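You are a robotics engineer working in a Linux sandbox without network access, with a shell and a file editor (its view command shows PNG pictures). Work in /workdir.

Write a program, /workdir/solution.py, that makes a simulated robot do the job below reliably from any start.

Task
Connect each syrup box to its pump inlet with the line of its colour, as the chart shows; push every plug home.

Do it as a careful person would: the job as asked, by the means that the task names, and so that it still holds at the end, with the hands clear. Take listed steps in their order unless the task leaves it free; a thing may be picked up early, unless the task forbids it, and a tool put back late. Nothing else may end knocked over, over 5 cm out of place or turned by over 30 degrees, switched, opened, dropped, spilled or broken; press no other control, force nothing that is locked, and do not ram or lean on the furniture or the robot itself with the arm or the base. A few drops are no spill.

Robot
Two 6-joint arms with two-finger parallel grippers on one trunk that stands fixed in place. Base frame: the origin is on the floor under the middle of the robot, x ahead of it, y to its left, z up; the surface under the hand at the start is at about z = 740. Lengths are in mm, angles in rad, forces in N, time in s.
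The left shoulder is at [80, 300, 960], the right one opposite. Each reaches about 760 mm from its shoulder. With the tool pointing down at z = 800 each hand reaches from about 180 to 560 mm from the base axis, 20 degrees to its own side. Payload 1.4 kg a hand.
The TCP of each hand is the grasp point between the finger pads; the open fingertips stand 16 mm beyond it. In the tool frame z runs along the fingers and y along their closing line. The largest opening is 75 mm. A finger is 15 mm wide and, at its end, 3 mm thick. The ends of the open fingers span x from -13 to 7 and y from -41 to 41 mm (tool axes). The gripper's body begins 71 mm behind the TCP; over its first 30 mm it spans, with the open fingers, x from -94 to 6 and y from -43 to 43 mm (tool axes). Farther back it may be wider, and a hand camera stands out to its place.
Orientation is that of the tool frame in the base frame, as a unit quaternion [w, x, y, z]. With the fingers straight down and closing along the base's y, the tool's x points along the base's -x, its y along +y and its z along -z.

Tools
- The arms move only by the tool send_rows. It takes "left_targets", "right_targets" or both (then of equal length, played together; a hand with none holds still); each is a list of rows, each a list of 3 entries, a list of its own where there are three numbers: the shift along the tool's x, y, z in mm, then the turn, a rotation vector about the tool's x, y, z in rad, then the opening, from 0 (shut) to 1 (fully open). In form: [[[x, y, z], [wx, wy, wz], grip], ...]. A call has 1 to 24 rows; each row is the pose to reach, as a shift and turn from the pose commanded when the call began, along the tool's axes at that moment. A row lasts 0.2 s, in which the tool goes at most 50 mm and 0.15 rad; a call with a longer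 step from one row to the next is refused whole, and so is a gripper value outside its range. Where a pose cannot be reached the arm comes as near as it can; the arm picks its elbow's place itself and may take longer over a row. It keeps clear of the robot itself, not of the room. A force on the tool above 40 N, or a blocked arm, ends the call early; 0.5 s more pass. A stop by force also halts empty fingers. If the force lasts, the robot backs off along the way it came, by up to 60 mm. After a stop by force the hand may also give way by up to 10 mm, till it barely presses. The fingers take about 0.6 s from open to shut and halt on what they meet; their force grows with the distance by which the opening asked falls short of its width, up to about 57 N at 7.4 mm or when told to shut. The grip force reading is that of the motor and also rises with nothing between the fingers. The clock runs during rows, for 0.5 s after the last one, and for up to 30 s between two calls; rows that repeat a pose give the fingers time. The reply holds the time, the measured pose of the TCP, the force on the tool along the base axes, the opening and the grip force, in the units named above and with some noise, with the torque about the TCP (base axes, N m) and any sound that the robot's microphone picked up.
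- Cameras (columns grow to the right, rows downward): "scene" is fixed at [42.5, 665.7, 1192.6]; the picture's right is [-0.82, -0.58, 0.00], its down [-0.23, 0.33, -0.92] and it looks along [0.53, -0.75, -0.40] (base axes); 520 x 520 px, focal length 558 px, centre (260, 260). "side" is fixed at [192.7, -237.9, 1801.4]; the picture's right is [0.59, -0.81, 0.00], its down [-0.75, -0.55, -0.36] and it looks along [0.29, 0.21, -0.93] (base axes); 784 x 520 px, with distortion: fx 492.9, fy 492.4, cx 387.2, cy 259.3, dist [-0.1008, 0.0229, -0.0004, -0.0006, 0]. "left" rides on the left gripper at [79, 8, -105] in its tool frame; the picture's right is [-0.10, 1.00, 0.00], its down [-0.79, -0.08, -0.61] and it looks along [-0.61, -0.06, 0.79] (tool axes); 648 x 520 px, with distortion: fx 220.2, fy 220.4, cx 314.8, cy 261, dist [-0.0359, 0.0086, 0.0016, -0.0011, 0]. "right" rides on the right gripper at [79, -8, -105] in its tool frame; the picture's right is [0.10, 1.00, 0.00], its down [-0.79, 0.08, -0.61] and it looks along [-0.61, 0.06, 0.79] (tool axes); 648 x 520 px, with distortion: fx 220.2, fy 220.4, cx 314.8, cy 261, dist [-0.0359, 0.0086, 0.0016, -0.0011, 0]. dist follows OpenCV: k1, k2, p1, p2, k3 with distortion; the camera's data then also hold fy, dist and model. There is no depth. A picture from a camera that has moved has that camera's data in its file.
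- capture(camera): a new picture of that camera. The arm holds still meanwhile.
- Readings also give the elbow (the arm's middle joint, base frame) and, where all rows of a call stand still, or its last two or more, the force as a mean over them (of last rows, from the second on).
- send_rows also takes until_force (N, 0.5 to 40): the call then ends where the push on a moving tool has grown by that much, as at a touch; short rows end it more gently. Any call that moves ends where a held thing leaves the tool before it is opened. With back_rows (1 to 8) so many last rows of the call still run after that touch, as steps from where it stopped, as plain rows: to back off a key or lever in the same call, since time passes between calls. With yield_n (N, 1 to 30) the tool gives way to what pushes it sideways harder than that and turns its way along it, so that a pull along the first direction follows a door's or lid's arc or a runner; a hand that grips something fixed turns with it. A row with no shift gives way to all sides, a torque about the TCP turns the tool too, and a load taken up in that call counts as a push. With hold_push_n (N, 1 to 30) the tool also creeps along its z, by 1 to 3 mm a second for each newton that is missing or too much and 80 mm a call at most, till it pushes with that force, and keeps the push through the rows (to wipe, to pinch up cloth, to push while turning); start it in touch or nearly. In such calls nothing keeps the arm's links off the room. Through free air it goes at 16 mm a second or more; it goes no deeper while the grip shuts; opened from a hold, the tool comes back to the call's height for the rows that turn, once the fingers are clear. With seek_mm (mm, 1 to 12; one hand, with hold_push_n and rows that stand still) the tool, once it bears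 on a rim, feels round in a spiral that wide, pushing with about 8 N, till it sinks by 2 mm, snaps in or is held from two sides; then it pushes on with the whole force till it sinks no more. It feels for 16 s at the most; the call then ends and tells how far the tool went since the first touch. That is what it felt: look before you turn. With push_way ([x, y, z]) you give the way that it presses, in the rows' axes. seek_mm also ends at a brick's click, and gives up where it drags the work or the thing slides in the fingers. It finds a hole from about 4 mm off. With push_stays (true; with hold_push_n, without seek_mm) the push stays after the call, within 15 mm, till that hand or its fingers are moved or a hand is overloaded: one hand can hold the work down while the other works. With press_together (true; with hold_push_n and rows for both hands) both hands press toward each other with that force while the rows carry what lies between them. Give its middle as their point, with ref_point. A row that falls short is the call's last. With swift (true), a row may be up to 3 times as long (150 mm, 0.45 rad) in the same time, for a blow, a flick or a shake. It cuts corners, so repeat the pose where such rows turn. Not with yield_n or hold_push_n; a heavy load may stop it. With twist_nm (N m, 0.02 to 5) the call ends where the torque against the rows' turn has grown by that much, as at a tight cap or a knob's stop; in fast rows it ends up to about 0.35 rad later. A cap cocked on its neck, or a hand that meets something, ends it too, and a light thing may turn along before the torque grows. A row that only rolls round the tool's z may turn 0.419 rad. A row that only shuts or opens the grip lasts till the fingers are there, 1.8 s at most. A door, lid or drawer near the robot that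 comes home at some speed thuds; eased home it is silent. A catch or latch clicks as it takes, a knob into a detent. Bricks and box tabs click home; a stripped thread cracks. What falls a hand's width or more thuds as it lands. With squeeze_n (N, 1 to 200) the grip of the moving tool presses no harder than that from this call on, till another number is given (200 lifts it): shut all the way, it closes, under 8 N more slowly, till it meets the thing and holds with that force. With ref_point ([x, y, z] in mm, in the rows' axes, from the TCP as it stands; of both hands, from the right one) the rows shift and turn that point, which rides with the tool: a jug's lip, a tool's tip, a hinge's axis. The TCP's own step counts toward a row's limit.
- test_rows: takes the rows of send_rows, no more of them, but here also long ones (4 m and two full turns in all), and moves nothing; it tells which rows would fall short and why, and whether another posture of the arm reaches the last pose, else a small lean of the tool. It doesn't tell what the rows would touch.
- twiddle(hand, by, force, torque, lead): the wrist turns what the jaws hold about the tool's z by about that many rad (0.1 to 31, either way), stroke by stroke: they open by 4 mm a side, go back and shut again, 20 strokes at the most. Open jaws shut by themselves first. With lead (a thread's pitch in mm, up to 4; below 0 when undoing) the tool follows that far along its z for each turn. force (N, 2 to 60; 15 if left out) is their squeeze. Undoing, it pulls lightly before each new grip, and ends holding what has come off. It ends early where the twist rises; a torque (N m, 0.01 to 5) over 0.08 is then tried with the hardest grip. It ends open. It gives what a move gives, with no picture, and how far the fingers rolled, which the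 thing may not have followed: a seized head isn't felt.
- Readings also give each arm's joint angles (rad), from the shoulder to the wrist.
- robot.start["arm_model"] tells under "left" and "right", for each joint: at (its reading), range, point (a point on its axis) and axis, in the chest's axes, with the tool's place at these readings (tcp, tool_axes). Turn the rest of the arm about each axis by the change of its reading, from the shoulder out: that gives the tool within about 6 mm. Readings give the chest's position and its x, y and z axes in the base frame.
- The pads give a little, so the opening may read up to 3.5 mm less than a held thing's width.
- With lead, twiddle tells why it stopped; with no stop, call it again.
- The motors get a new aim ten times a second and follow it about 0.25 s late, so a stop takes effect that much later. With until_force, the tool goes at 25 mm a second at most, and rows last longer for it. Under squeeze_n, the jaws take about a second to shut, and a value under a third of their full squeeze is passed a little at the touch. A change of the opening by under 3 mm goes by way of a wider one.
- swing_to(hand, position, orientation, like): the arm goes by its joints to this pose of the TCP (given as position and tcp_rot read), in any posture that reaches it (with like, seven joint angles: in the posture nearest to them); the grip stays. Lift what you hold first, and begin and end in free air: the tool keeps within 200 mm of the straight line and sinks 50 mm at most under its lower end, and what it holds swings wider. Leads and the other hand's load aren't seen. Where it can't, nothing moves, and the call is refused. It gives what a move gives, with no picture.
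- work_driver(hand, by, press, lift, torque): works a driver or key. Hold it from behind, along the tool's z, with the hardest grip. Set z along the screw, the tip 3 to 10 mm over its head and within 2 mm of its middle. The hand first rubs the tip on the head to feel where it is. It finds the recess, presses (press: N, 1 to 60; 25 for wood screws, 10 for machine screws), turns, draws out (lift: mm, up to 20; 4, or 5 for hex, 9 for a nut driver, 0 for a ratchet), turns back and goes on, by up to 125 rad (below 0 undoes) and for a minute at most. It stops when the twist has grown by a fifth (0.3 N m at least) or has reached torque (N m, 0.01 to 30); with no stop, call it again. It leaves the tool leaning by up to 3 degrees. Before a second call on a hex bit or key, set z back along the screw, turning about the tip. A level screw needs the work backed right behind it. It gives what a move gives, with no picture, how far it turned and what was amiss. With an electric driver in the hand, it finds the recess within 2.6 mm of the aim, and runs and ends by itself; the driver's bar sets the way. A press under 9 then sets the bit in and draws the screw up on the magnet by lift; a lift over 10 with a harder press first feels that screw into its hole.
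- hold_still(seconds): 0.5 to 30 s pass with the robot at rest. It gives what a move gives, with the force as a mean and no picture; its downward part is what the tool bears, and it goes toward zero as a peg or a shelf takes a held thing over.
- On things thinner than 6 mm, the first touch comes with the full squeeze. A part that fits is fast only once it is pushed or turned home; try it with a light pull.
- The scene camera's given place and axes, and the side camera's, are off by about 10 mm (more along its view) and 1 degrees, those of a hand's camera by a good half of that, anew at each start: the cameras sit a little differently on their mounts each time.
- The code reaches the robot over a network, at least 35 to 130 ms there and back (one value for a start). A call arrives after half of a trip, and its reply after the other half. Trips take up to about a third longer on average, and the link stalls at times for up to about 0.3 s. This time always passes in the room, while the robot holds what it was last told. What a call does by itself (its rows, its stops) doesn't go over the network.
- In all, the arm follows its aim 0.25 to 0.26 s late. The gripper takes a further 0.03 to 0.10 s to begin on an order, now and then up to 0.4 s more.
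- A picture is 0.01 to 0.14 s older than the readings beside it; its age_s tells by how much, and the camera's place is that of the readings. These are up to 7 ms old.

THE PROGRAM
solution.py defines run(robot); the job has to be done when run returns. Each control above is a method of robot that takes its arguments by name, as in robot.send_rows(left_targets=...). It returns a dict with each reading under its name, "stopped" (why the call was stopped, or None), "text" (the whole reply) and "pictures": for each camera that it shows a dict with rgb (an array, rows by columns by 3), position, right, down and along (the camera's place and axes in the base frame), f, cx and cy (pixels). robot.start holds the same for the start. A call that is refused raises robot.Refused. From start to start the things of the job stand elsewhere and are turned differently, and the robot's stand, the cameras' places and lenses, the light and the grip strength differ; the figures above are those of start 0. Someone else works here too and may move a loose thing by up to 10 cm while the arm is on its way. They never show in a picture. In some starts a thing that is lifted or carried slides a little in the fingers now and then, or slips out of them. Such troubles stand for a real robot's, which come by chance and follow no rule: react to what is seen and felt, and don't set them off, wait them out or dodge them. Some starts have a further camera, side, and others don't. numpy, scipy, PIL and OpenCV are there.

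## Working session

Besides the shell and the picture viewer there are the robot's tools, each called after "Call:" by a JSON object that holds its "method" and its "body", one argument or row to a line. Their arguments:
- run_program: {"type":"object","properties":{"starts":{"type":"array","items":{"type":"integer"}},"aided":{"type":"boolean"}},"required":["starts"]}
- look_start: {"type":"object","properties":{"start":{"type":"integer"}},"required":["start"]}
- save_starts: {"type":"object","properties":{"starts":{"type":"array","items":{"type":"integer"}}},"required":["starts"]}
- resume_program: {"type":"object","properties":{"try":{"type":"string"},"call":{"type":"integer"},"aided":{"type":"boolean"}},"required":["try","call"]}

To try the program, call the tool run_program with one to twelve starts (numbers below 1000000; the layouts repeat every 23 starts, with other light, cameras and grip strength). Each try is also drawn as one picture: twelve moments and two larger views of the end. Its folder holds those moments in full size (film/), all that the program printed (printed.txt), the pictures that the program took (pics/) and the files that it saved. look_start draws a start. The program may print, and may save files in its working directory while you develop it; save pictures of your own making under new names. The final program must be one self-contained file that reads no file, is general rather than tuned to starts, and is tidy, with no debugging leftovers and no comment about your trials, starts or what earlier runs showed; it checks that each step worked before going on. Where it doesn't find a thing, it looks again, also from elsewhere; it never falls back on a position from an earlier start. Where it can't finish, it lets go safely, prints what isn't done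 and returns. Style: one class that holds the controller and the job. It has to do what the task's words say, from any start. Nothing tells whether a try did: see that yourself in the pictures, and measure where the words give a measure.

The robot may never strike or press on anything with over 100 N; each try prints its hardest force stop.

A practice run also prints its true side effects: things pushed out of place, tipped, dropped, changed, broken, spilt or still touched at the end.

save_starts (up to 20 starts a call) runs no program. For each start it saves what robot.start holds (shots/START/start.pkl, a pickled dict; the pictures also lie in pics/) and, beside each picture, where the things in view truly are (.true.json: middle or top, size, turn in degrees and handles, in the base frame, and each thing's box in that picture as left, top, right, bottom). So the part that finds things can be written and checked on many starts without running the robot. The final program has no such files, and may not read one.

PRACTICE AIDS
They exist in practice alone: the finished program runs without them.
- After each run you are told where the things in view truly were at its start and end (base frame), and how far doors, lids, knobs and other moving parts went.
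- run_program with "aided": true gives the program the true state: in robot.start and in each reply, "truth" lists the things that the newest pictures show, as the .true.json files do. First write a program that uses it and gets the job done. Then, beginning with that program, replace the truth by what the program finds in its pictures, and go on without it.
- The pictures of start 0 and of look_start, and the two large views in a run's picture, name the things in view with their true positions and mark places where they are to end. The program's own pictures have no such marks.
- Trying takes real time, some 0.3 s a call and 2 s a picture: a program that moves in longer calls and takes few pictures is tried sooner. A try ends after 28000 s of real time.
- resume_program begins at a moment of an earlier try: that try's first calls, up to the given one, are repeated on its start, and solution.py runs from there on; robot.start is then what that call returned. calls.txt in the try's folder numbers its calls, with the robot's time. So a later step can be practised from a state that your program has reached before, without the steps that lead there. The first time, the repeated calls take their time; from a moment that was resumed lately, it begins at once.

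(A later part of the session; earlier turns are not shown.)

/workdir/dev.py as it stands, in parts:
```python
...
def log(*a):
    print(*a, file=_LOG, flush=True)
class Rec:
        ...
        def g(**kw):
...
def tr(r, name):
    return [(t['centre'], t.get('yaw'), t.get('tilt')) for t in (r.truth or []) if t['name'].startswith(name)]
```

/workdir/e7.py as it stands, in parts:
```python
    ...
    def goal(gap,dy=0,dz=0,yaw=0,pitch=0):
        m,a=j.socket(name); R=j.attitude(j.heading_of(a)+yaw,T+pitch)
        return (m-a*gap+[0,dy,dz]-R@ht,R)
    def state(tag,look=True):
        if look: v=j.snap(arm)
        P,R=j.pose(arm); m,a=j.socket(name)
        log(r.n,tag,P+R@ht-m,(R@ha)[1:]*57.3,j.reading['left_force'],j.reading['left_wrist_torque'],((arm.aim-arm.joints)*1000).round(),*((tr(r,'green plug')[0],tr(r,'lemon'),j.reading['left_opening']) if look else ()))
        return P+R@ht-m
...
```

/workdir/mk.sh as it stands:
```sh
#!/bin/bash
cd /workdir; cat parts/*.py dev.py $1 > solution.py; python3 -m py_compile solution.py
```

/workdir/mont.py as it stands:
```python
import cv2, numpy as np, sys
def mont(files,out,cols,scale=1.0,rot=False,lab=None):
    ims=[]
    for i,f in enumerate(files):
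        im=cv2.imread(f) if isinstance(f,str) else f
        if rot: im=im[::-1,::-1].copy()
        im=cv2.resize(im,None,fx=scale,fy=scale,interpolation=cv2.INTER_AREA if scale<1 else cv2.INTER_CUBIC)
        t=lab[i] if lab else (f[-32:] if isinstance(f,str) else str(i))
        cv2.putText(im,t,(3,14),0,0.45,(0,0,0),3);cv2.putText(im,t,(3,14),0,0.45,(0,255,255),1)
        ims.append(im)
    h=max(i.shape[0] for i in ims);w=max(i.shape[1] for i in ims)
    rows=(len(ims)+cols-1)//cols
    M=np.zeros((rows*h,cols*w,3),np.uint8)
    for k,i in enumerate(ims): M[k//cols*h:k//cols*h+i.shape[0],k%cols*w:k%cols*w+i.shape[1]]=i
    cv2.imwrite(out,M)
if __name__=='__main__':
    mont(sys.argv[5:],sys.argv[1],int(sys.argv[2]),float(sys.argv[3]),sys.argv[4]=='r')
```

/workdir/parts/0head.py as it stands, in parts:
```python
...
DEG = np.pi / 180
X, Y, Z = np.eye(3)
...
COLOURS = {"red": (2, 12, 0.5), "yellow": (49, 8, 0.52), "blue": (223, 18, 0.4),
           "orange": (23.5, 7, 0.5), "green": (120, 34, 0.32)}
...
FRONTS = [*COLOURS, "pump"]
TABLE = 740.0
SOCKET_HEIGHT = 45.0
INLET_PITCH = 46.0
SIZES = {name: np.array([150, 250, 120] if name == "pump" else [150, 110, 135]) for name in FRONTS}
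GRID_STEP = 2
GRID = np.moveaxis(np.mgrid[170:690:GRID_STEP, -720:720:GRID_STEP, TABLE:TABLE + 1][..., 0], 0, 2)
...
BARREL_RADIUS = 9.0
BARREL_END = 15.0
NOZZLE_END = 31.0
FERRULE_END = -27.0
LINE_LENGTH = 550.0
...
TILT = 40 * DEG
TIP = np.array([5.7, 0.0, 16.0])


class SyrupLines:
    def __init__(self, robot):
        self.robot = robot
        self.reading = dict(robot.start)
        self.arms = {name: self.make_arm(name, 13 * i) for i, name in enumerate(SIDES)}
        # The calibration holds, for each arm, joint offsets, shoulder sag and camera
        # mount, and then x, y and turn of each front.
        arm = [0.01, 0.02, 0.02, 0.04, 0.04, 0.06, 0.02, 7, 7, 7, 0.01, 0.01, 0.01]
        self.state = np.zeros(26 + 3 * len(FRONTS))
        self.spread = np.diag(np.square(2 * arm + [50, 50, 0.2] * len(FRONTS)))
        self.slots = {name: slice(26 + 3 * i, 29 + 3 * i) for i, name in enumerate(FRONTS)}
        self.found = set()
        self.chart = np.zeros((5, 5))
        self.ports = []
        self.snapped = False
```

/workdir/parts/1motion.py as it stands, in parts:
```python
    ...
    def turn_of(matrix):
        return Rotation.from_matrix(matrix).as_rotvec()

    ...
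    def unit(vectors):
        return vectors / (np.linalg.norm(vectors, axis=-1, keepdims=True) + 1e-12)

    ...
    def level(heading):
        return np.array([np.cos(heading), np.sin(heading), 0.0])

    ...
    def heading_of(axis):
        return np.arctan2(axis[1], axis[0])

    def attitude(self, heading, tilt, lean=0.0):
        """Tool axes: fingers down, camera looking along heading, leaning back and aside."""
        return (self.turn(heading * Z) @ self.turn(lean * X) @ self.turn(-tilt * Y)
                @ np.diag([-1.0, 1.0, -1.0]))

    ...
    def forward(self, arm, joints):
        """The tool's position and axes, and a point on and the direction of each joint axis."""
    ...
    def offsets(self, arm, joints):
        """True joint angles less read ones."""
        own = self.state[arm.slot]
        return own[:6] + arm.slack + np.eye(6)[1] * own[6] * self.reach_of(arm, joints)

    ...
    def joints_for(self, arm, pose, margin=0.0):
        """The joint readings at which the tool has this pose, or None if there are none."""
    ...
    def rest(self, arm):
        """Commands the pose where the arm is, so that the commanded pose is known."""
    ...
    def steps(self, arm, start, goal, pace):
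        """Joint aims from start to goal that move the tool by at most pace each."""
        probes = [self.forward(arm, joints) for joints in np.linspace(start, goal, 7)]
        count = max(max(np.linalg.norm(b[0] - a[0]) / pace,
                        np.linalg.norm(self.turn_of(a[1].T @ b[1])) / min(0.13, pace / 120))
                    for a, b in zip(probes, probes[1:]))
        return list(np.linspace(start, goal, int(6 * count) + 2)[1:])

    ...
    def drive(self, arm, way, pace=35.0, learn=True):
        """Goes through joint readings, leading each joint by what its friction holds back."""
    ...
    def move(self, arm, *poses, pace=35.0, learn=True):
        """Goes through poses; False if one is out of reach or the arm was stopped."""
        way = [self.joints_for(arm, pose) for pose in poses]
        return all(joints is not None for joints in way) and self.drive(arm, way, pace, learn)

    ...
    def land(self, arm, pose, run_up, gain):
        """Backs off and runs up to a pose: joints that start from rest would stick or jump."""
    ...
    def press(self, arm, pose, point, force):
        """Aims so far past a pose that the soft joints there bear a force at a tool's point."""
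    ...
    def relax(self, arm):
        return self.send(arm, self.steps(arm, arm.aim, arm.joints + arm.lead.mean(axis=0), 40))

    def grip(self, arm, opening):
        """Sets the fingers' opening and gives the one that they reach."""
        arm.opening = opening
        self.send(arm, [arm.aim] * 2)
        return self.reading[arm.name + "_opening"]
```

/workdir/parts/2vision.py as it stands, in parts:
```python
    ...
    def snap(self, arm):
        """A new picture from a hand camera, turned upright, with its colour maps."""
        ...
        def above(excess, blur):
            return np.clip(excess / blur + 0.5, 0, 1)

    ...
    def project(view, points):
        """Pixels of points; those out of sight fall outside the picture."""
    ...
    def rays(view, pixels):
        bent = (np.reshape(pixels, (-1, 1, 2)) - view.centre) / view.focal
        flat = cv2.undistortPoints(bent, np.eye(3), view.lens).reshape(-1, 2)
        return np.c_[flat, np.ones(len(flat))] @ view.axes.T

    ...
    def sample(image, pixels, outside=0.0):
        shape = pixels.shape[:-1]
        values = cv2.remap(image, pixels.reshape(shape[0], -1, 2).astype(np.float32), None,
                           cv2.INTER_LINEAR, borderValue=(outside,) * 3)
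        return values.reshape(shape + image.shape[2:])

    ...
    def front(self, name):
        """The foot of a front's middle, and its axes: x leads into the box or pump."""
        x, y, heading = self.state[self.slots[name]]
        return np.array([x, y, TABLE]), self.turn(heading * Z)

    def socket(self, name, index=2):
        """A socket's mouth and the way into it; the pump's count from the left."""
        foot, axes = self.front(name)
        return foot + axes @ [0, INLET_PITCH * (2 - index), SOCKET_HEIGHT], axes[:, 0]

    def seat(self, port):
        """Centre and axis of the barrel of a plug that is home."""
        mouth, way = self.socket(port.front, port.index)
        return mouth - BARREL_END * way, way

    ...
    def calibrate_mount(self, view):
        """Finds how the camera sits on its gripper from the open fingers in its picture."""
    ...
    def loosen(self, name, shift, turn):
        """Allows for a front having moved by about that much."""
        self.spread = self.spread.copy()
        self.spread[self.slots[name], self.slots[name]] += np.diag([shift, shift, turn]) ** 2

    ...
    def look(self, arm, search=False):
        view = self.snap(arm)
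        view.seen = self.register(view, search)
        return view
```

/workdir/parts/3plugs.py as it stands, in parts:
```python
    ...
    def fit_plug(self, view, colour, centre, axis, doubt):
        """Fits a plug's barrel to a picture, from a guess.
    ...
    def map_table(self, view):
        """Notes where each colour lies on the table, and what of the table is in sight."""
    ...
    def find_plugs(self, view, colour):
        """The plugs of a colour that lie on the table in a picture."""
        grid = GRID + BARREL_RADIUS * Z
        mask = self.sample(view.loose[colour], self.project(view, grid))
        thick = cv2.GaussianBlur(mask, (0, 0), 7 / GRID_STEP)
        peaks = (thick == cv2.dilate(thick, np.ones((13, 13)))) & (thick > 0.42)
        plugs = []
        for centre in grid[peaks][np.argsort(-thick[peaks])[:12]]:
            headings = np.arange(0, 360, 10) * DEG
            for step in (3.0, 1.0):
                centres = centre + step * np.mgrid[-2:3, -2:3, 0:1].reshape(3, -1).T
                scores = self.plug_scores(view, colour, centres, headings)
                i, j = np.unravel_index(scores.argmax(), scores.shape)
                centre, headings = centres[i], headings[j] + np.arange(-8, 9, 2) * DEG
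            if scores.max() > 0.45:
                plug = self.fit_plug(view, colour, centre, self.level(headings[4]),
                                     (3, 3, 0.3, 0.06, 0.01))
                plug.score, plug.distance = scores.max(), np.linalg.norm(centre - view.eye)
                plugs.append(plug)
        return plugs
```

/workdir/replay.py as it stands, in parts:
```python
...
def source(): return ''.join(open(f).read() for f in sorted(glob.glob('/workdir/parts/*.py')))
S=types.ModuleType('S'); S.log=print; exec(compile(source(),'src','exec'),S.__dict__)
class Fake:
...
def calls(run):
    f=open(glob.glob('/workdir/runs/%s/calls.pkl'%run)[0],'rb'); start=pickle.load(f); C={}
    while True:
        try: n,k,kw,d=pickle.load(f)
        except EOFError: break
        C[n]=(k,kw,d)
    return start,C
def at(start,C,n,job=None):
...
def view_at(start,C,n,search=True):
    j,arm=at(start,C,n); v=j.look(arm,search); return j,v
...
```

View /workdir/tmp/a.jpg

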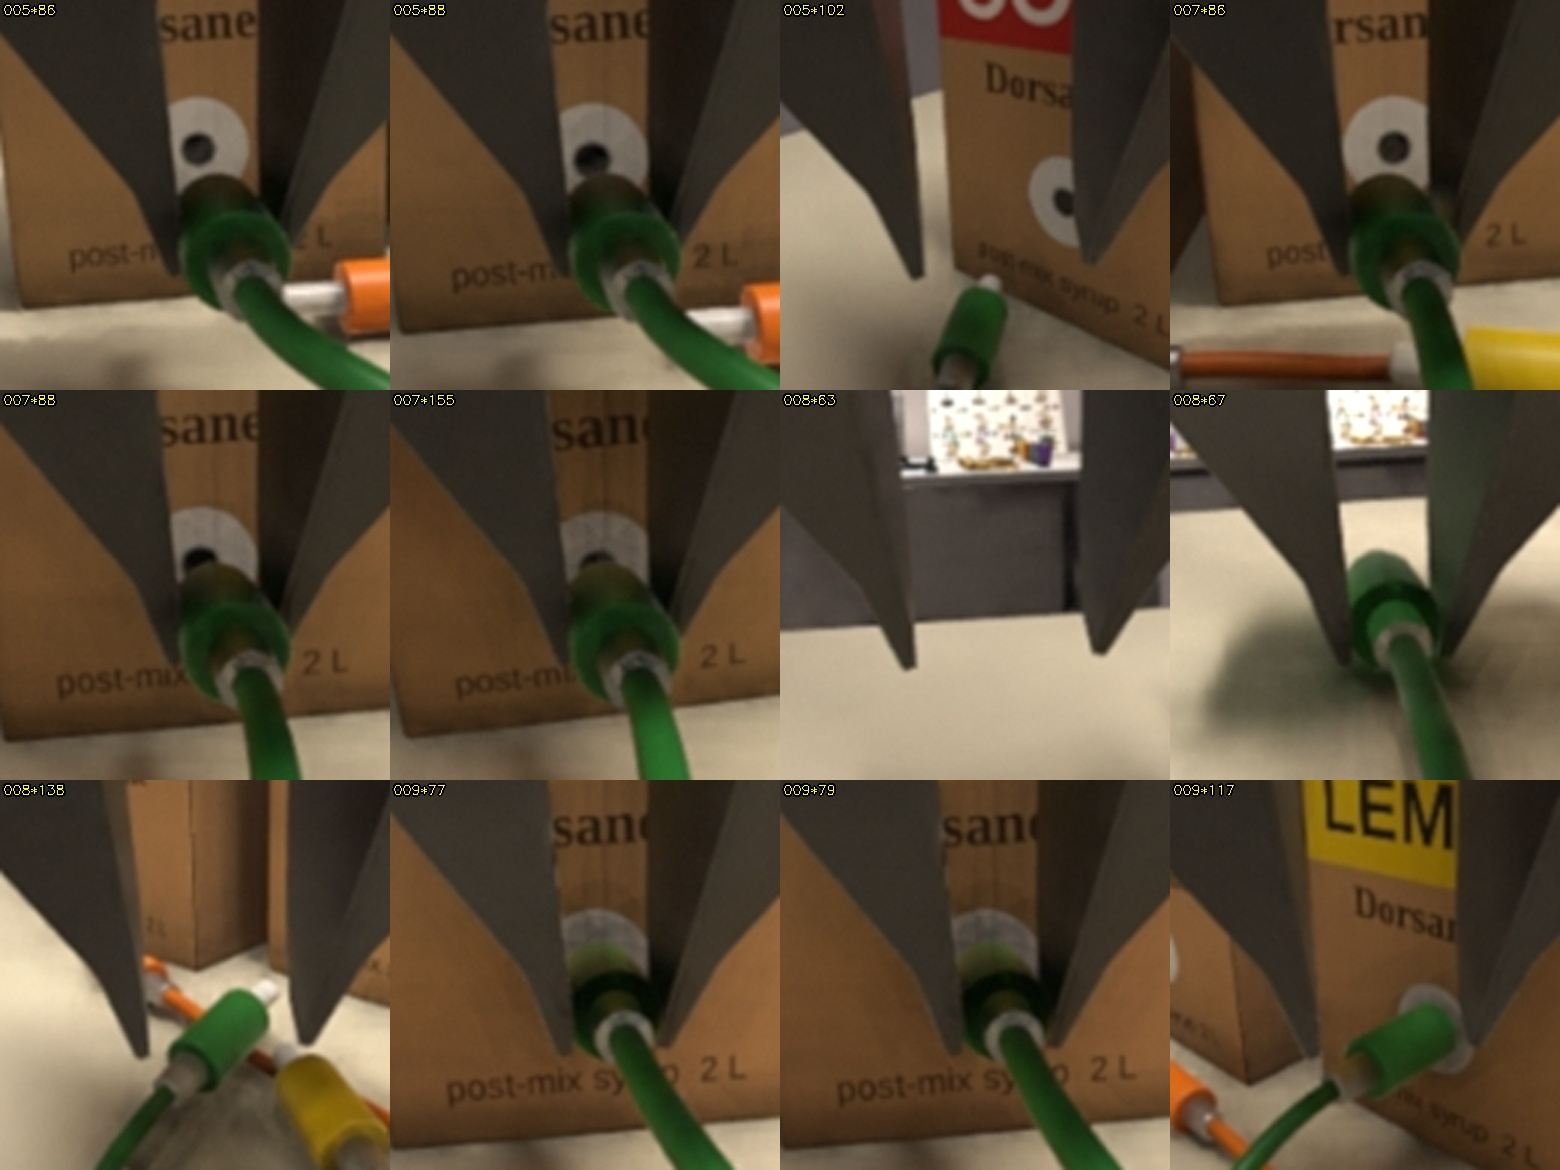

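```bash
cd /workdir && cat > t_ik.py <<'E'
from replay import *
start,C=calls('011_start1'); j,v=view_at(start,C,24); DEG=S.DEG
print(j.state[26:].reshape(6,3)); print(j.arms['left'].limits)
for h in j.arms:
  a=j.arms[h]
  for y in (50,150,250):
    print(h,y,[(x,z,t) for x in (400,460,520) for z in (1080,1130,1180) for t in (55,65) if j.joints_for(a,(np.array([x,a.side*y,z*1.]),j.attitude(-a.side*15*DEG,t*DEG)),.05) is not None])
# chart plane from two views
j6,v6=view_at(start,C,6); j20,v20=view_at(start,C,20); j10,v10=view_at(start,C,10)
def tri(vs,ps):
    A=0;b=0
    for v,p in zip(vs,ps):
        d=j.unit(j.rays(v,np.array(p,float))[0]); M=np.eye(3)-np.outer(d,d); A=A+M; b=b+M@v.eye
    return np.linalg.solve(A,b)
for p10,p20 in [((343,439),(484,777)),((341,492),(481,833))]:
    print(tri([v10,v20],[(p10[0]/.65,(p10[1]-338)/.65),((p20[0]-421)/.65,(p20[1]-676)/.65)])-j.front('pump')[0])
import json
print([t for t in start['truth'] if 'plug' in t['name']][:2],[t['name'] for t in start['truth']])
E
python3 t_ik.py
```

```text
[[ 529.75  485.22    0.01]
 [ 530.68  360.21    0.01]
 [ 533.16  -34.81    0.01]
 [ 533.87 -159.78    0.01]
 [ 531.61 -293.43   -0.01]
 [ 531.78  162.6     0.01]]
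[[-2.58 -1.54  0.03 -1.54  0.03 -2.06]
 [ 3.02  2.06  3.05  1.54  3.11  2.06]]
left 50 [(400, 1080, 55), (400, 1080, 65), (400, 1130, 55), (400, 1130, 65), (400, 1180, 55), (400, 1180, 65), (460, 1080, 55), (460, 1080, 65), (460, 1130, 55), (460, 1130, 65), (460, 1180, 55), (460, 1180, 65), (520, 1080, 55), (520, 1080, 65), (520, 1130, 55), (520, 1130, 65), (520, 1180, 65)]
left 150 [(400, 1080, 55), (400, 1080, 65), (400, 1130, 55), (400, 1130, 65), (400, 1180, 55), (400, 1180, 65), (460, 1080, 55), (460, 1080, 65), (460, 1130, 55), (460, 1130, 65), (460, 1180, 55), (460, 1180, 65), (520, 1080, 55), (520, 1080, 65), (520, 1130, 55), (520, 1130, 65), (520, 1180, 55), (520, 1180, 65)]
left 250 [(400, 1080, 55), (400, 1080, 65), (400, 1130, 55), (400, 1130, 65), (400, 1180, 55), (400, 1180, 65), (460, 1080, 55), (460, 1080, 65), (460, 1130, 55), (460, 1130, 65), (460, 1180, 55), (460, 1180, 65), (520, 1080, 55), (520, 1080, 65), (520, 1130, 55), (520, 1130, 65), (520, 1180, 55), (520, 1180, 65)]
right 50 [(400, 1080, 55), (400, 1080, 65), (400, 1130, 55), (400, 1130, 65), (400, 1180, 55), (400, 1180, 65), (460, 1080, 55), (460, 1080, 65), (460, 1130, 55), (460, 1130, 65), (460, 1180, 55), (460, 1180, 65), (520, 1080, 55), (520, 1080, 65), (520, 1130, 55), (520, 1130, 65), (520, 1180, 65)]
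right 150 [(400, 1080, 55), (400, 1080, 65), (400, 1130, 55), (400, 1130, 65), (400, 1180, 55), (400, 1180, 65), (460, 1080, 55), (460, 1080, 65), (460, 1130, 55), (460, 1130, 65), (460, 1180, 55), (460, 1180, 65), (520, 1080, 55), (520, 1080, 65), (520, 1130, 55), (520, 1130, 65), (520, 1180, 55), (520, 1180, 65)]
right 250 [(400, 1080, 55), (400, 1080, 65), (400, 1130, 55), (400, 1130, 65), (400, 1180, 55), (400, 1180, 65), (460, 1080, 55), (460, 1080, 65), (460, 1130, 55), (460, 1130, 65), (460, 1180, 55), (460, 1180, 65), (520, 1080, 55), (520, 1080, 65), (520, 1130, 55), (520, 1130, 65), (520, 1180, 55), (520, 1180, 65)]
[ 279.88 -126.72  282.15]
[ 202.36 -124.21  135.3 ]
[{'name': 'red plug', 'centre': [420.0, 324.0, 749.0], 'size': [18.0, 18.0, 58.0], 'yaw': 165.0, 'tilt': 90, 'foot_top_z': [740.0, 758.0]}, {'name': 'red plug', 'centre': [383.0, -270.0, 749.0], 'size': [18.0, 18.0, 58.0], 'yaw': -17.0, 'tilt': 90, 'foot_top_z': [739.0, 759.0]}] ['red line', 'red plug', 'red plug', 'yellow line', 'yellow plug', 'yellow plug', 'blue line', 'blue plug', 'blue plug', 'orange line', 'orange plug', 'orange plug', 'green line', 'green plug', 'green plug', 'ginger syrup box']
```

```bash
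cd /workdir && cat > parts/5plan.py <<'E'
    # ---------------------------------------------------------------- planning

    def hand_shape(self, arm, joints, opening):
        """Centres and radii of balls that stand for a hand, and for the plug in it."""
        position, turn, pivots, _ = self.forward(arm, joints + self.offsets(arm, joints))
        half = opening / 2
        edges = np.vstack([np.linspace((-13, half + 3, 16), (-94, half + 28, -71), 12),
                           np.linspace((6, half + 3, 16), (8, half + 31, -62), 8),
                           np.linspace((-94, 0, -71), (-94, 43, -71), 3),
                           list(itertools.product((-94, -44, 6), [43], (-71, -101)))])
        balls = [(*point, 0) for point in np.vstack([edges, edges * [1, -1, 1]])]
        balls += [(-44, 0, -130, 36), (-44, 0, -166, 36), (*arm.camera[0], 26), (35, 0, -105, 12)]
        if arm.held:
            balls += [(*arm.held.centre + along * arm.held.axis, 0) for along in (0, NOZZLE_END)]
        balls = np.array(balls)
        motor = pivots[5] + np.outer((25, 55), self.unit(pivots[4] - pivots[5]))
        return np.vstack([position + balls[:, :3] @ turn.T, motor]), np.r_[balls[:, 3], 32, 32]

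    def clearance(self, arm, joints, opening):
        """How far a hand keeps from boxes, pump and seated plugs, and its body from the table."""
        centres, radii = self.hand_shape(arm, joints, opening)
        blocks = [(name, SIZES[name] * [0.5, 0, 0.5], SIZES[name] / 2) for name in self.found]
        blocks += [(port.front, (-27, INLET_PITCH * (2 - port.index), SOCKET_HEIGHT), (27, 9, 9))
                   for port in self.ports if port.done]
        least = np.min((centres[:, 2] - radii - TABLE)[radii > 0])
        for name, middle, half in blocks:
            foot, axes = self.front(name)
            out = np.abs((centres - foot) @ axes - middle) - half
            gaps = np.linalg.norm(np.maximum(out, 0), axis=1) + np.minimum(out.max(axis=1), 0)
            least = min(least, np.min(gaps - radii))
        return least

    def fits(self, arm, pose, opening, room, margin=0.0):
        """Whether the hand reaches a pose and has room there."""
        joints = self.joints_for(arm, pose, margin) if arm.side * pose[0][1] > -200 else None
        return joints is not None and self.clearance(arm, joints, opening) > room

    def travel(self, arm, goal, pace=35.0):
        """Goes to a pose by the lowest way that keeps clear; False if it did not get there."""
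        start, last = self.pose(arm), self.joints_for(arm, goal)
        if last is None:
            return False
        opening = max(arm.opening, self.reading[arm.name + "_opening"])
        room = min(22, *(self.clearance(arm, joints, opening) for joints in (arm.joints, last))) - 2
        for height, back in itertools.product(TABLE + np.array([75, 120, 190, 260]), (0, 40, 80)):
            way = [self.joints_for(arm, (np.r_[place[:2] - back * X[:2], height], turn))
                   for place, turn in (start, goal) if place[2] < height - 10 or back] + [last]
            if any(joints is None for joints in way):
                continue
            if all(self.clearance(arm, joints, opening) > room
                   for a, b in zip([arm.joints, *way], way) for joints in self.steps(arm, a, b, 20)):
                return (self.drive(arm, way, pace)
                        and np.linalg.norm(self.pose(arm)[0] - goal[0]) < 20)
        return False

    def grasp_pose(self, plug, grasp, height):
        """The pose with the fingertips round a lying plug and so high over the table."""
        heading = self.heading_of(grasp.sense * plug.axis)
        turn = self.attitude(heading, grasp.tilt, grasp.lean)
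        up = -self.attitude(heading, 0, grasp.lean)[:, 2]
        tips = plug.centre - GRASP_BEHIND * grasp.tilt / TILT * self.level(heading)
        return tips + up * (TABLE + height - tips[2]) / up[2] - turn @ TIP, turn

    def held_pose(self, held, centre, axis):
        """The pose that brings a held plug to a place, with the fingers closing level."""
        aside = self.unit(np.cross(Z, axis)) * np.sign(held.axis @ [-1, 0, 1])
        turn = (np.c_[axis, aside, np.cross(axis, aside)]
                @ np.array([held.axis, Y, np.cross(held.axis, Y)]))
        return centre - turn @ held.centre, turn

    def port_pose(self, held, port, gap, offset=(0, 0)):
        """The pose with a held plug's tip so far before a port, and aside and above by offset."""
        mouth, way = self.socket(port.front, port.index)
        shift = self.front(port.front)[1] @ [-gap - NOZZLE_END, *offset]
        return self.held_pose(held, mouth + shift, way)

    def serves(self, arm, port, held=None):
        """Whether an arm can push a plug home, held as it is or else as it should be."""
        room, margin = (-2, 0.0) if held else (-30, 0.04)
        if not held:
            turn = self.attitude(0, TILT)
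            held = Record(centre=TIP + np.array([GRASP_BEHIND, 0, BARREL_RADIUS]) @ turn,
                          axis=X @ turn)
        return all(self.fits(arm, self.port_pose(held, port, gap), 17, room, margin)
                   for gap in (BARREL_END - NOZZLE_END, 20))

    def choose_grasp(self, plug, port, arms):
        """The best way to pick up a plug; it is direct if it serves to push the plug home."""
        options = []
        for arm in arms:
            serves = self.serves(arm, port)
            for sense, tilt, lean, opening in itertools.product(
                    (1, -1), (40, 25, 10, -5), (0, 10, -10, 20, -20), (33, 26)):
                style = arm.name, sense, tilt
                direct = serves and sense == 1 and tilt * DEG == TILT
                cost = abs(lean) / 30 + (opening < 30) / 2 + 2 * self.setbacks(plug, style)
                if not direct:
                    cost += 3 + abs(tilt - 25) / 50 + (sense < 0) + (not serves) / 2
                options.append(Record(arm=arm, sense=sense, tilt=tilt * DEG, lean=lean * DEG,
                                      opening=opening, direct=direct, style=style, cost=cost))
        beyond = set()
        for grasp in sorted(options, key=lambda option: option.cost):
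            if grasp.style in beyond:
                continue
            poses = [self.grasp_pose(plug, grasp, height) for height in (0, 35, HOVER)]
            if not grasp.lean and not self.fits(grasp.arm, poses[0], 0, -np.inf, -0.2):
                beyond.add(grasp.style)
            elif all(self.fits(grasp.arm, pose, grasp.opening, 1 if grasp.opening < 30 else 4, 0.02)
                     for pose in poses):
                return grasp
        return None

    def setbacks(self, plug, style=None):
        """How often picking has failed at this plug's place, in one style or in any."""
        return sum(np.linalg.norm(centre - plug.centre) < 20 and style in (None, tried)
                   for centre, tried in self.failed)

    def choose_spot(self, arm, port):
        """A free place to lay the held plug, where it can be picked up to be pushed home."""
        position, turn = self.pose(arm)
        here, facing = position + turn @ arm.held.centre, turn @ arm.held.axis
        mouth = self.socket(port.front, port.index)[0]
        row = np.median([self.front(name)[0][0] for name in FRONTS])
        centres, headings = map(np.array, zip(*(
            ((row - back, y, TABLE + BARREL_RADIUS), heading * DEG) for back, y, heading in
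            itertools.product((85, 110, 135, 160), range(-540, 541, 20), range(-180, 180, 15)))))
        axes = np.c_[np.cos(headings), np.sin(headings), 0 * headings]
        costs = (np.linalg.norm(centres - here, axis=1) / 150 + np.abs(headings) / 2
                 + np.linalg.norm(centres - mouth, axis=1) / 400 + (1 - axes @ facing) / 2)
        crowding = cv2.GaussianBlur(
            sum(self.ground[colour] for colour in COLOURS if colour != port.colour), (0, 0), 6)
        for along in (-25, 0, 25):
            cells = (centres + along * axes - GRID[0, 0])[:, 1::-1] / GRID_STEP
            costs += 12 * self.sample(crowding, cells)
        for other in self.ports:
            if other.colour == port.colour and other.done:
                spans = np.linalg.norm(centres - 100 * axes - self.seat(other)[0] + 100 * X, axis=1)
                costs += np.maximum(spans - (LINE_LENGTH - 150), 0) / 10
        takers = [taker for taker in self.arms.values() if self.serves(taker, port)]
        direct, fallback = Record(sense=1, tilt=TILT, lean=0.0), None
        for i in np.argsort(costs)[:2500]:
            if not self.fits(arm, self.held_pose(arm.held, centres[i], axes[i]), 33, 10, 0.03):
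                continue
            swings = [Record(centre=centres[i], axis=self.level(headings[i] + swing))
                      for swing in (0.3, -0.3)]
            if any(all(self.fits(taker, self.grasp_pose(plug, direct, 0), 33, 8, 0.05)
                       for plug in swings) for taker in takers):
                return centres[i], axes[i]
            if fallback is None and np.linalg.norm((centres[i] - here)[:2]) > 80:
                fallback = centres[i], axes[i]
        return fallback

E
cat > parts/6handle.py <<'E'
    # ---------------------------------------------------------------- handling

    def hover(self, plug, port, grasp):
        """Goes over a plug and looks at it; gives it as it is now, and a grasp or None."""
        arm = grasp.arm
        for _ in range(3):
            arm.opening = grasp.opening
            if not self.travel(arm, self.grasp_pose(plug, grasp, HOVER)):
                break
            view = self.look(arm)
            self.map_table(view)
            near = [seen for seen in self.find_plugs(view, plug.colour)
                    if seen.quality > 0.75 and np.linalg.norm(seen.centre - plug.centre) < 130]
            if not near:
                break
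            seen = min(near, key=lambda seen: np.linalg.norm(seen.centre - plug.centre) / 100
                       - seen.quality)
            plug = self.fit_plug(view, plug.colour, seen.centre, seen.axis, (4, 4, 2, 0.1, 0.06))
            grasp = self.choose_grasp(plug, port, [arm])
            log(' hover', self.robot.n, view.seen, plug.centre, plug.axis, round(seen.quality, 2), round(plug.fit, 2), G(grasp))
            if not grasp:
                break
            (here, turn), (there, wanted) = self.pose(arm), self.grasp_pose(plug, grasp, HOVER)
            if (np.linalg.norm(there - here) < 25
                    and np.linalg.norm(self.turn_of(turn.T @ wanted)) < 0.4):
                self.mind_hoses(view, plug, grasp)
                return plug, grasp
        return plug, None

    def mind_hoses(self, view, plug, grasp):
        """Narrows a grasp, or keeps it over the hoses, if any lie where the fingers come down."""
        lines = sum(view.loose[colour] for colour in COLOURS if colour != plug.colour)
        position, turn = self.grasp_pose(plug, grasp, 3)
        along = self.level(self.heading_of(plug.axis))
        asides = np.r_[-21:-9, 10:22]
        spots = (position + turn @ TIP + asides[:, None, None] * np.cross(Z, along)
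                 + np.arange(-6, 9, 2)[:, None] * grasp.sense * along)
        shares = self.sample(lines, self.project(view, spots)).mean(axis=1)
        free = np.abs(asides[shares > 0.2]).min(initial=99)
        if free < 99:
            grasp.opening = 26
        raised = max(plug.centre[2] - TABLE - BARREL_RADIUS - 2, 0)
        grasp.height = max(6 if free < 15 else -1.5, raised - 1.5) + 10 * abs(np.sin(grasp.lean))
        log('  hoses', free, grasp.opening, grasp.height)

    def pick(self, plug, grasp):
        """Takes a plug from hovering over it; True if the barrel alone is between the fingers."""
        arm = grasp.arm
        arm.opening = grasp.opening
        for height in (grasp.height, max(grasp.height + 1.5, 6)):
            if not (self.move(arm, self.grasp_pose(plug, grasp, 26), pace=20)
                    and self.move(arm, self.grasp_pose(plug, grasp, height), pace=8, learn=False)):
                break
            log('  down', self.robot.n, (self.pose(arm)[0] - self.grasp_pose(plug, grasp, height)[0]) @ self.turn(self.heading_of(plug.axis) * Z), self.reading[arm.name + '_force'])
            width = self.grip(arm, 0)
            log('  width', width)
            if HELD_WIDTH[0] < width < HELD_WIDTH[1]:
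                position, turn = self.pose(arm)
                arm.held = Record(
                    colour=plug.colour, centre=(plug.centre - position) @ turn * [1, 0, 1],
                    axis=self.unit(plug.axis @ turn * [1, 0, 1]))
                break
            self.grip(arm, grasp.opening)
            if width < HELD_WIDTH[0]:
                break
        self.move(arm, self.grasp_pose(plug, grasp, HOVER - 15), pace=18)
        return self.holds(arm)

    def holds(self, arm):
        return bool(arm.held) and self.reading[arm.name + "_opening"] > HELD_WIDTH[0]

    def let_go(self, arm, retreat):
        """Opens the fingers and draws them back."""
        self.grip(arm, 30)
        arm.held = None
        position, turn = self.pose(arm)
        self.move(arm, (position + retreat, turn), pace=15)

    def put_down(self, arm, port):
        """Lays what the hand holds on the table, ready for its port if that can be."""
        spot = self.choose_spot(arm, port) if self.holds(arm) else None
        log(' put_down', self.robot.n, spot, self.reading[arm.name + '_opening'])
        if spot:
            position, turn = self.held_pose(arm.held, *spot)
            self.travel(arm, (position + 35 * Z, turn), CARRY_PACE)
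        if self.reading[arm.name + "_opening"] > 2:
            position, turn = self.pose(arm)
            lowest = min((turn @ TIP)[2], (turn @ arm.held.centre)[2] - BARREL_RADIUS)
            for height in (0.5, 15, 30):
                pose = np.r_[position[:2], TABLE + height - lowest], turn
                if self.fits(arm, pose, 30, 2):
                    self.move(arm, pose, pace=12, learn=False)
                    break
        self.let_go(arm, 45 * Z)

    def measure_hold(self, view):
        """Finds how the plug lies between the fingers from the rims of barrel and ferrule."""
        held, (position, turn) = view.arm.held, view.tool
        shade = np.sqrt(cv2.GaussianBlur(view.rgb, (0, 0), 0.6) + 4)
        rims = [(along, radius, angle * DEG) for along, radius, angles in (
            (BARREL_END, BARREL_RADIUS, range(-60, 61, 6)),
            (-BARREL_END, BARREL_RADIUS, range(-140, 141, 10)),
            (FERRULE_END, 5.5, range(-100, 101, 20))) for angle in angles]
        alongs, radii, angles = np.array(rims).T[:, :, None, None]
        up, best = np.cross(held.axis, Y), np.zeros(3)
        for step, count in ((1.0, 9), (0.25, 4)):
            changes = best + step * np.mgrid[(slice(-count, count + 1),) * 3].reshape(3, -1).T
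            centres = held.centre + changes[:, :2] @ [held.axis, up]
            axes = self.unit(held.axis + changes[:, 2:] / BARREL_END * up)
            spokes = np.cos(angles) * np.cross(axes, Y) + np.sin(angles) * Y
            inner, outer = (self.sample(shade, self.project(
                view, position + (centres + alongs * axes + (radii + side) * spokes) @ turn.T))
                for side in (-0.7, 0.7))
            scores = np.sqrt(np.linalg.norm(outer - inner, axis=2)).mean(axis=0)
            i = np.argmax(scores - 0.01 * np.linalg.norm(changes, axis=1))
            best = changes[i]
        log('  hold', self.robot.n, best, scores[i].round(2))
        return centres[i], axes[i]

    def tip_offset(self, arm, port):
        """How deep the held plug's tip is in a port, and how far aside and above."""
        position, turn = self.pose(arm)
        tip = position + turn @ (arm.held.centre + NOZZLE_END * arm.held.axis)
        return (tip - self.socket(port.front, port.index)[0]) @ self.front(port.front)[1]

    def present(self, arm, port):
        """Holds the plug over the table before its port, and measures both."""
        mouth, way = self.socket(port.front, port.index)
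        pose = self.held_pose(arm.held, mouth - 95 * way + 10 * Z, self.unit(way - 0.4 * Z))
        if not (self.travel(arm, pose, CARRY_PACE) and self.holds(arm)):
            return False
        self.loosen(port.front, 2, 0.02)
        view = self.look(arm, search=True)
        log(' present', self.robot.n, view.seen, self.state[self.slots[port.front]], H(self, arm))
        self.measure_hold(view)
        return self.serves(arm, port, arm.held)

    def line_up(self, arm, port, run_up):
        """Brings the plug's tip close before its port, looking as it goes."""
        if not self.move(arm, self.port_pose(arm.held, port, 20), pace=20):
            return False
        for gap, gain in ((11, 0.9), (5, 0.5)):
            if not self.land(arm, self.port_pose(arm.held, port, gap, AIM), run_up, gain):
                return False
            self.loosen(port.front, 0.5, 0.005)
            view = self.look(arm)
            log('  gap', gap, self.robot.n, view.seen, self.tip_offset(arm, port), H(self, arm))
        return port.front in view.seen and self.holds(arm)

    def push(self, arm, port, offset):
        """Pushes harder and harder while the plug goes in; True once it has snapped home."""
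        tip = arm.held.centre + NOZZLE_END * arm.held.axis
        way = self.socket(port.front, port.index)[1]
        force, depth, self.snapped = 3.0, self.tip_offset(arm, port)[0], False
        for step in range(25):
            pose = self.port_pose(arm.held, port, -depth, offset)
            pressed = self.press(arm, pose, tip, force * way)
            reached = self.tip_offset(arm, port)
            log('   F', force, reached, self.reading[arm.name + '_force'], self.snapped)
            progress, depth = reached[0] - depth, reached[0]
            if self.snapped or not pressed or force > 19 or step and progress < 1.3 and depth < 7:
                break
            offset = np.clip(offset, reached[1:] - 2.5, reached[1:] + 2.5)
            force += 3.5 * (progress < 3.5 or step == 0)
        self.relax(arm)
        return self.snapped

    def plug_in(self, arm, port):
        """Pushes the held plug home and lets go of it; if that fails, the hand draws it back."""
        if not self.present(arm, port):
            return False
        run_up = self.run_up(arm, self.port_pose(arm.held, port, 0),
                             arm.held.centre + NOZZLE_END * arm.held.axis,
                             self.socket(port.front, port.index)[1])
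        lined_up = False
        for offset in AIM + PECKS:
            if not (lined_up or self.line_up(arm, port, run_up)):
                break
            self.land(arm, self.port_pose(arm.held, port, -2, offset), run_up, 0)
            log('  peck', self.robot.n, offset, self.tip_offset(arm, port))
            if self.push(arm, port, offset):
                self.let_go(arm, 30 * Z - 12 * self.socket(port.front, port.index)[1])
                return True
            lined_up = self.tip_offset(arm, port)[0] < 5
            if not lined_up:
                self.loosen(port.front, 10, 0.1)
                self.move(arm, self.port_pose(arm.held, port, 20), pace=12)
                self.look(arm, search=True)
        self.move(arm, self.port_pose(arm.held, port, 30), pace=12)
        return False

E
cat > parts/7job.py <<'E'
    # --------------------------------------------------------------------- job

    def look_from(self, arm, x, y, z, heading, tilt):
        """Looks with open fingers; y and heading (in degrees) count toward the arm's side."""
        if not self.travel(arm, (np.array([x, arm.side * y, z], float),
                                 self.attitude(arm.side * heading * DEG, tilt * DEG))):
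            log('look_from failed')
        if arm.opening < 75:
            self.grip(arm, 75)
        view = self.look(arm, search=True)
        self.map_table(view)
        return view

    def survey(self):
        """Calibrates the cameras, finds boxes and pump, and reads the chart."""
        for arm in self.arms.values():
            self.rest(arm)
            self.calibrate_mount(self.snap(arm))
        for arm in self.arms.values():
            for outlook in SURVEY:
                self.look_from(arm, *outlook)
            if "pump" in self.found:
                x, y, _ = self.front("pump")[0]
                self.look_from(arm, x - 80, 230, 830, 0, 38)
                self.look_from(arm, x - 50, max(arm.side * (y - 80), 40), 1090, 0, 55)
            self.look_from(arm, *OUTLOOKS[0])
        for colour, inlet in dict(red=2, yellow=3, blue=0, orange=1, green=4).items():
            self.ports += [Record(colour=colour, front=front, index=index, done=False, tries=0)
                           for front, index in ((colour, 2), ("pump", inlet))]

    def scan(self, outlook):
        """Looks over the table with both hands; gives each loose plug with its port."""
        views = [self.look_from(arm, *outlook)
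                 for arm in sorted(self.arms.values(), key=lambda arm: self.pose(arm)[0][2])]
        pairs = []
        for colour in COLOURS:
            self.ground[colour] = np.max(
                [self.sample(view.loose[colour], self.project(view, GRID + 4 * Z))
                 * (view.arm.side * GRID[..., 1] > -80) for view in views], axis=0)
            ports = [port for port in self.ports if port.colour == colour and not port.done]
            if not ports:
                continue
            seen = [plug for view in views for plug in self.find_plugs(view, colour)]
            plugs = []
            for plug in sorted(seen, key=lambda plug: plug.distance / 2000 - plug.quality):
                if plug.quality > 0.7 and all(
                        np.linalg.norm(plug.centre - other.centre) > 25 for other in plugs):
                    plugs.append(plug)
            plugs = plugs[:len(ports)]
            order = min(itertools.permutations(ports), key=lambda order: sum(
                (plug.centre[1] - self.seat(port)[0][1]) ** 2 for plug, port in zip(plugs, order)))
            pairs += zip(plugs, order)
        return pairs

    def choose(self, pairs):
        """The plug to take next, with its port and grasp; None if none can be taken."""
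        options = []
        row = np.median([self.front(name)[0][0] for name in FRONTS])
        for plug, port in pairs:
            grasp = self.choose_grasp(plug, port, self.arms.values())
            log('   ?', plug.colour, port.front, plug.centre.round(), round(self.heading_of(plug.axis) / DEG), round(plug.quality, 2), G(grasp))
            if not grasp:
                continue
            covered = sum(np.all(np.abs(other.centre - self.seat(port)[0] + 30 * X)[:2] < 65)
                          for other, _ in pairs if other is not plug)
            cost = (grasp.cost + 4 * covered * grasp.direct + 1.5 * port.tries
                    + 2 * self.setbacks(plug) + 6 * max(1.2 - plug.quality, 0)
                    + (port.front != "pump") - 1.5 * (row - plug.centre[0] < 80))
            options.append((cost, plug, port, grasp))
        return min(options, key=lambda option: option[0])[1:] if options else None

    def handle(self, plug, port, grasp):
        """Takes a plug and pushes it home, or else lays it where it is easier to take."""
        arm, style = grasp.arm, grasp.style
        log('HANDLE', self.robot.n, self.reading['clock'], plug.colour, port.front, G(grasp))
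        seen, grasp = self.hover(plug, port, grasp)
        if not (grasp and self.pick(seen, grasp)):
            self.failed.append((plug.centre, style))
            log(' PICK FAILED')
        elif grasp.direct:
            port.done = self.plug_in(arm, port)
            port.tries += 1
            log(' DONE' if port.done else ' INSERT FAILED', self.robot.n)
        if arm.held:
            self.put_down(arm, port)

    def work(self):
        idle = 0
        for _ in range(ROUNDS):
            pairs = self.scan(OUTLOOKS[idle % len(OUTLOOKS)])
            if all(port.done for port in self.ports) or idle > len(OUTLOOKS):
                return
            choice = self.choose(pairs)
            idle = 0 if choice else idle + 1
            if choice:
                self.handle(*choice)

E
python3 - <<'E'
import re
p='/workdir/parts/0head.py'; s=open(p).read()
s=s.replace('''TIP = np.array([5.7, 0.0, 16.0])
''','''TIP = np.array([5.7, 0.0, 16.0])
GRASP_BEHIND = 11.0
HELD_WIDTH = (13.5, 17.9)
HOVER = 75.0
CARRY_PACE = 28.0
ROUNDS = 40

# Where the tip is aimed, aside and above a socket, and where it feels round from there.
AIM = np.array([0.0, 0.6])
PECKS = np.array([(0, 0), (0, 2), (0, -1.8), (1.7, 0.3), (-1.7, 0.3), (0, 3.8), (0, -3.5)])

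# Places to look from: x, y, z, heading and tilt.
SURVEY = [(330, 160, 960, -10, 42), (340, 300, 930, -50, 30), (340, 240, 940, 30, 35)]
OUTLOOKS = [(340, 320, 925, 0, 20), (360, 170, 960, -10, 12), (350, 430, 940, -10, 15)]
''')
s=s.replace('''        self.ports = []
''','''        self.ports = []
        self.ground = {}
        self.failed = []
''')
open(p,'w').write(s)
p='/workdir/parts/3plugs.py'; s=open(p).read()
s=s.replace('''                plug.score, plug.distance = scores.max(), np.linalg.norm(centre - view.eye)
''','''                plug.quality = scores.max() + plug.fit / 2
                plug.distance = np.linalg.norm(centre - view.eye)
''')
open(p,'w').write(s)
p='/workdir/dev.py'; s=open(p).read()
s+='''def G(g):
    return g and "%s lean%d o%d %s %.1f" % (g.style, round(g.lean / DEG), g.opening, "direct" if g.direct else "relay", g.cost)
def H(j, arm):
    P, R = j.pose(arm); h = arm.held; c = P + R @ (h.centre + 2 * h.axis); a = R @ h.axis
    o = "held %s %.1f" % (h.centre, np.degrees(np.arctan2(h.axis[2], -h.axis[0])))
    T = tr(j.robot, h.colour + " plug")
    if T:
        t = min(T, key=lambda t: np.linalg.norm(t[0] - c)); o += " true-est %s yaw %s/%.1f tilt %s/%.1f" % (t[0] - c, t[1], np.degrees(np.arctan2(a[1], a[0])), t[2], np.degrees(np.arccos(a[2])))
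    return o
'''
open(p,'w').write(s)
p='/workdir/replay.py'; s=open(p).read()
s=s.replace("S.log=print;","S.log=print; S.H=lambda *a:''; S.G=lambda g: g and (g.style,round(g.lean*57.3),g.opening,g.direct,round(g.cost,1));")
open(p,'w').write(s)
E
cat > t_plan.py <<'E'
from replay import *
import time
for s in [1,3,9,15]:
    start,C=calls('011_start%d'%s); j,vr=view_at(start,C,24); j,arm=at(start,C,14,j); vl=j.look(arm,True); j,_=at(start,C,24,j)
    j.ports=[S.Record(colour=c,front=f,index=i,done=False,tries=0) for c,k in dict(red=2, yellow=3, blue=0, orange=1, green=4).items() for f,i in((c,2),('pump',k))]
    j.ground={}; j.failed=[]
    for v in (vl,vr): j.map_table(v)
    j.look_from=lambda arm,*a: vl if arm.name=='left' else vr
    t=time.time(); pairs=j.scan(S.OUTLOOKS[0]); t1=time.time(); print(s,j.state[26:].reshape(6,3)[:,:2].ravel().round()); c=j.choose(pairs); print(t1-t,time.time()-t1,c[0].colour,c[1].front)
a=j.arms['left']; P,R,piv,ax=j.forward(a,a.joints); print((piv-P)@R)
a=j.arms['right']; P,R,piv,ax=j.forward(a,a.joints); print((piv-P)@R)
E
python3 t_plan.py
```

```text
1 [ 530.  485.  531.  360.  533.  -35.  534. -160.  531. -293.  532.  163.]
   ? red red [405. 322. 749.] 79 1.46 (('left', 1, 40), 0, 33, True, 0.0)
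   ? red pump [ 372. -270.  749.] -109 1.31 (('right', 1, 10), 0, 33, False, 3.8)
   ? yellow yellow [477. 416. 749.] 91 1.34 (('left', 1, 40), 0, 33, True, 0.0)
   ? yellow pump [ 486. -185.  749.] -85 1.3 (('right', 1, 25), 10, 33, False, 3.3)
   ? blue pump [309. 437. 749.] 92 1.42 (('left', 1, 40), 0, 33, True, 0.0)
   ? blue blue [ 327. -163.  749.] -88 1.36 (('left', 1, 40), 0, 33, True, 0.0)
   ? orange pump [402. 532. 749.] 93 1.34 (('left', 1, 40), 0, 33, True, 0.0)
   ? orange orange [434. -68. 749.] -90 1.29 (('left', 1, 25), 0, 33, False, 3.5)
   ? green pump [382. 427. 749.] 80 1.49 (('left', 1, 40), 0, 33, True, 0.0)
   ? green green [ 518. -145.  749.] -63 1.38 (('right', 1, 40), 20, 26, True, 1.2)
0.5854344367980957 0.18647146224975586 yellow yellow
3 [ 516.  284.  558.  153.  554. -242.  552. -367.  544. -498.  556.  -44.]
   ? red red [423. 112. 749.] 92 1.45 (('right', 1, 25), 0, 33, False, 3.5)
   ? red pump [ 436. -488.  749.] -84 1.33 (('right', 1, 40), 0, 33, True, 0.0)
   ? yellow yellow [510. 183. 749.] 91 1.42 (('left', -1, 10), 20, 33, False, 5.0)
   ? yellow pump [ 507. -417.  749.] -86 1.36 (('right', 1, 40), 10, 33, True, 0.3)
   ? blue pump [368.  80. 749.] 92 1.41 (('right', 1, 40), 0, 33, True, 0.0)
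   ? blue blue [ 382. -522.  749.] -89 1.38 (('right', 1, 40), 0, 33, True, 0.0)
   ? orange pump [465. 207. 749.] 88 1.43 (('left', 1, 25), 0, 33, False, 3.0)
   ? orange orange [ 452. -393.  749.] -92 1.29 (('right', 1, 40), 0, 33, True, 0.0)
   ? green pump [411. 230. 749.] 85 1.42 (('left', 1, 25), 0, 33, False, 3.5)
   ? green green [ 534. -334.  749.] -58 1.32 (('right', 1, 40), 20, 26, True, 1.2)
0.5977842807769775 0.3549792766571045 yellow pump
9 [ 523.  341.  539.  215.  544. -180.  545. -305.  547. -430.  542.   17.]
   ? red red [405. 154. 749.] 99 1.38 (('right', 1, 40), 0, 33, False, 3.8)
   ? red pump [ 499. -437.  749.] -83 1.35 (('right', 1, 40), 10, 33, True, 0.3)
   ? yellow pump [ 454. -387.  749.] -89 1.34 (('right', 1, 40), 0, 33, True, 0.0)
   ? yellow yellow [515. 210. 749.] 79 1.35 (('left', 1, 40), -20, 33, True, 0.7)
   ? blue pump [339. 283. 749.] 88 1.4 (('left', 1, 40), 20, 33, True, 0.7)
   ? blue blue [ 323. -318.  749.] -91 1.37 (('right', 1, 40), 0, 33, True, 0.0)
   ? orange pump [453. 340. 749.] 95 1.35 (('left', 1, 40), 0, 33, True, 0.0)
   ? orange orange [ 521. -256.  749.] -83 1.32 (('right', 1, 40), 20, 26, True, 1.2)
   ? green green [ 368. -414.  749.] -88 1.45 (('right', 1, 40), 0, 33, True, 0.0)
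   ? green pump [362. 187. 749.] 92 1.42 (('right', 1, 40), 0, 33, True, 0.0)
0.508415699005127 0.1787569522857666 red pump
15 [ 511.  428.  508.  302.  500.  -92.  497. -217.  480. -347.  504.  105.]
   ? red pump [ 367. -159.  749.] -84 1.41 (('left', 1, 40), 0, 33, True, 0.0)
   ? red red [319. 435. 749.] 84 1.32 (('left', 1, 40), 0, 33, True, 0.0)
   ? yellow pump [ 448. -344.  749.] -97 1.35 (('right', 1, 40), 20, 26, True, 1.2)
   ? yellow yellow [480. 252. 749.] 85 1.3 (('left', 1, 40), -20, 26, True, 1.2)
   ? blue blue [ 298. -152.  749.] -96 1.41 (('left', 1, 40), 0, 33, True, 0.0)
   ? blue pump [410. 433. 749.] 78 1.4 (('left', 1, 40), 0, 33, True, 0.0)
   ? orange pump [467. 388. 749.] 88 1.36 (('left', 1, 40), -10, 33, True, 0.3)
   ? orange orange [ 487. -211.  749.] -86 1.17 None
   ? green green [ 329. -257.  749.] -88 1.41 (('right', 1, 40), -20, 33, True, 0.7)
   ? green pump [292. 341. 749.] 93 1.37 (('left', 1, 40), 0, 33, True, 0.0)
0.5528111457824707 0.3380577564239502 orange pump
[[ 259.34  -17.35  -74.21]
 [ 228.11  -16.94 -107.36]
 [ 173.39  -27.63 -365.41]
 [ -44.36   -4.22 -240.17]
 [ -83.37    2.9  -166.25]
 [ -44.04    0.01 -130.99]]
[[ 264.02   21.98  -91.41]
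 [ 231.34   20.9  -123.09]
 [ 165.16   28.14 -378.54]
 [ -44.29    3.66 -240.19]
 [ -83.39   -3.28 -166.31]
 [ -44.02   -0.01 -130.97]]
```

```bash
cd /workdir && python3 - <<'E'
p='/workdir/parts/5plan.py'; s=open(p).read()
s=s.replace('''        balls += [(-44, 0, -130, 36), (-44, 0, -166, 36), (*arm.camera[0], 26), (35, 0, -105, 12)]''','''        balls += [(*WRIST, 36), (*WRIST + 36 * Z, 36), (*arm.camera[0], 26), (35, 0, -105, 12)]''')
s=s.replace('''        motor = pivots[5] + np.outer((25, 55), self.unit(pivots[4] - pivots[5]))''','''        wrist = position + turn @ WRIST
        motor = wrist + np.outer((25, 55), self.unit(pivots[4] - wrist))''')
open(p,'w').write(s)
p='/workdir/parts/0head.py'; s=open(p).read()
s=s.replace('''GRASP_BEHIND''','''WRIST = np.array([-44.0, 0.0, -166.0])
GRASP_BEHIND''')
open(p,'w').write(s)
E
cat > e9.py <<'E'
def run(robot):
    global ROUNDS
    ROUNDS=8
    r=Rec(robot); j=r.job=SyrupLines(r)
    try:
        j.survey(); log(j.state[26:].reshape(6,3)*[1,1,57.3]); j.work()
    except Exception: log(traceback.format_exc())
    log('END',j.reading['clock'],[(p.colour,p.front) for p in j.ports if not p.done])
E
./mk.sh e9.py
```

```text
(no output)
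```

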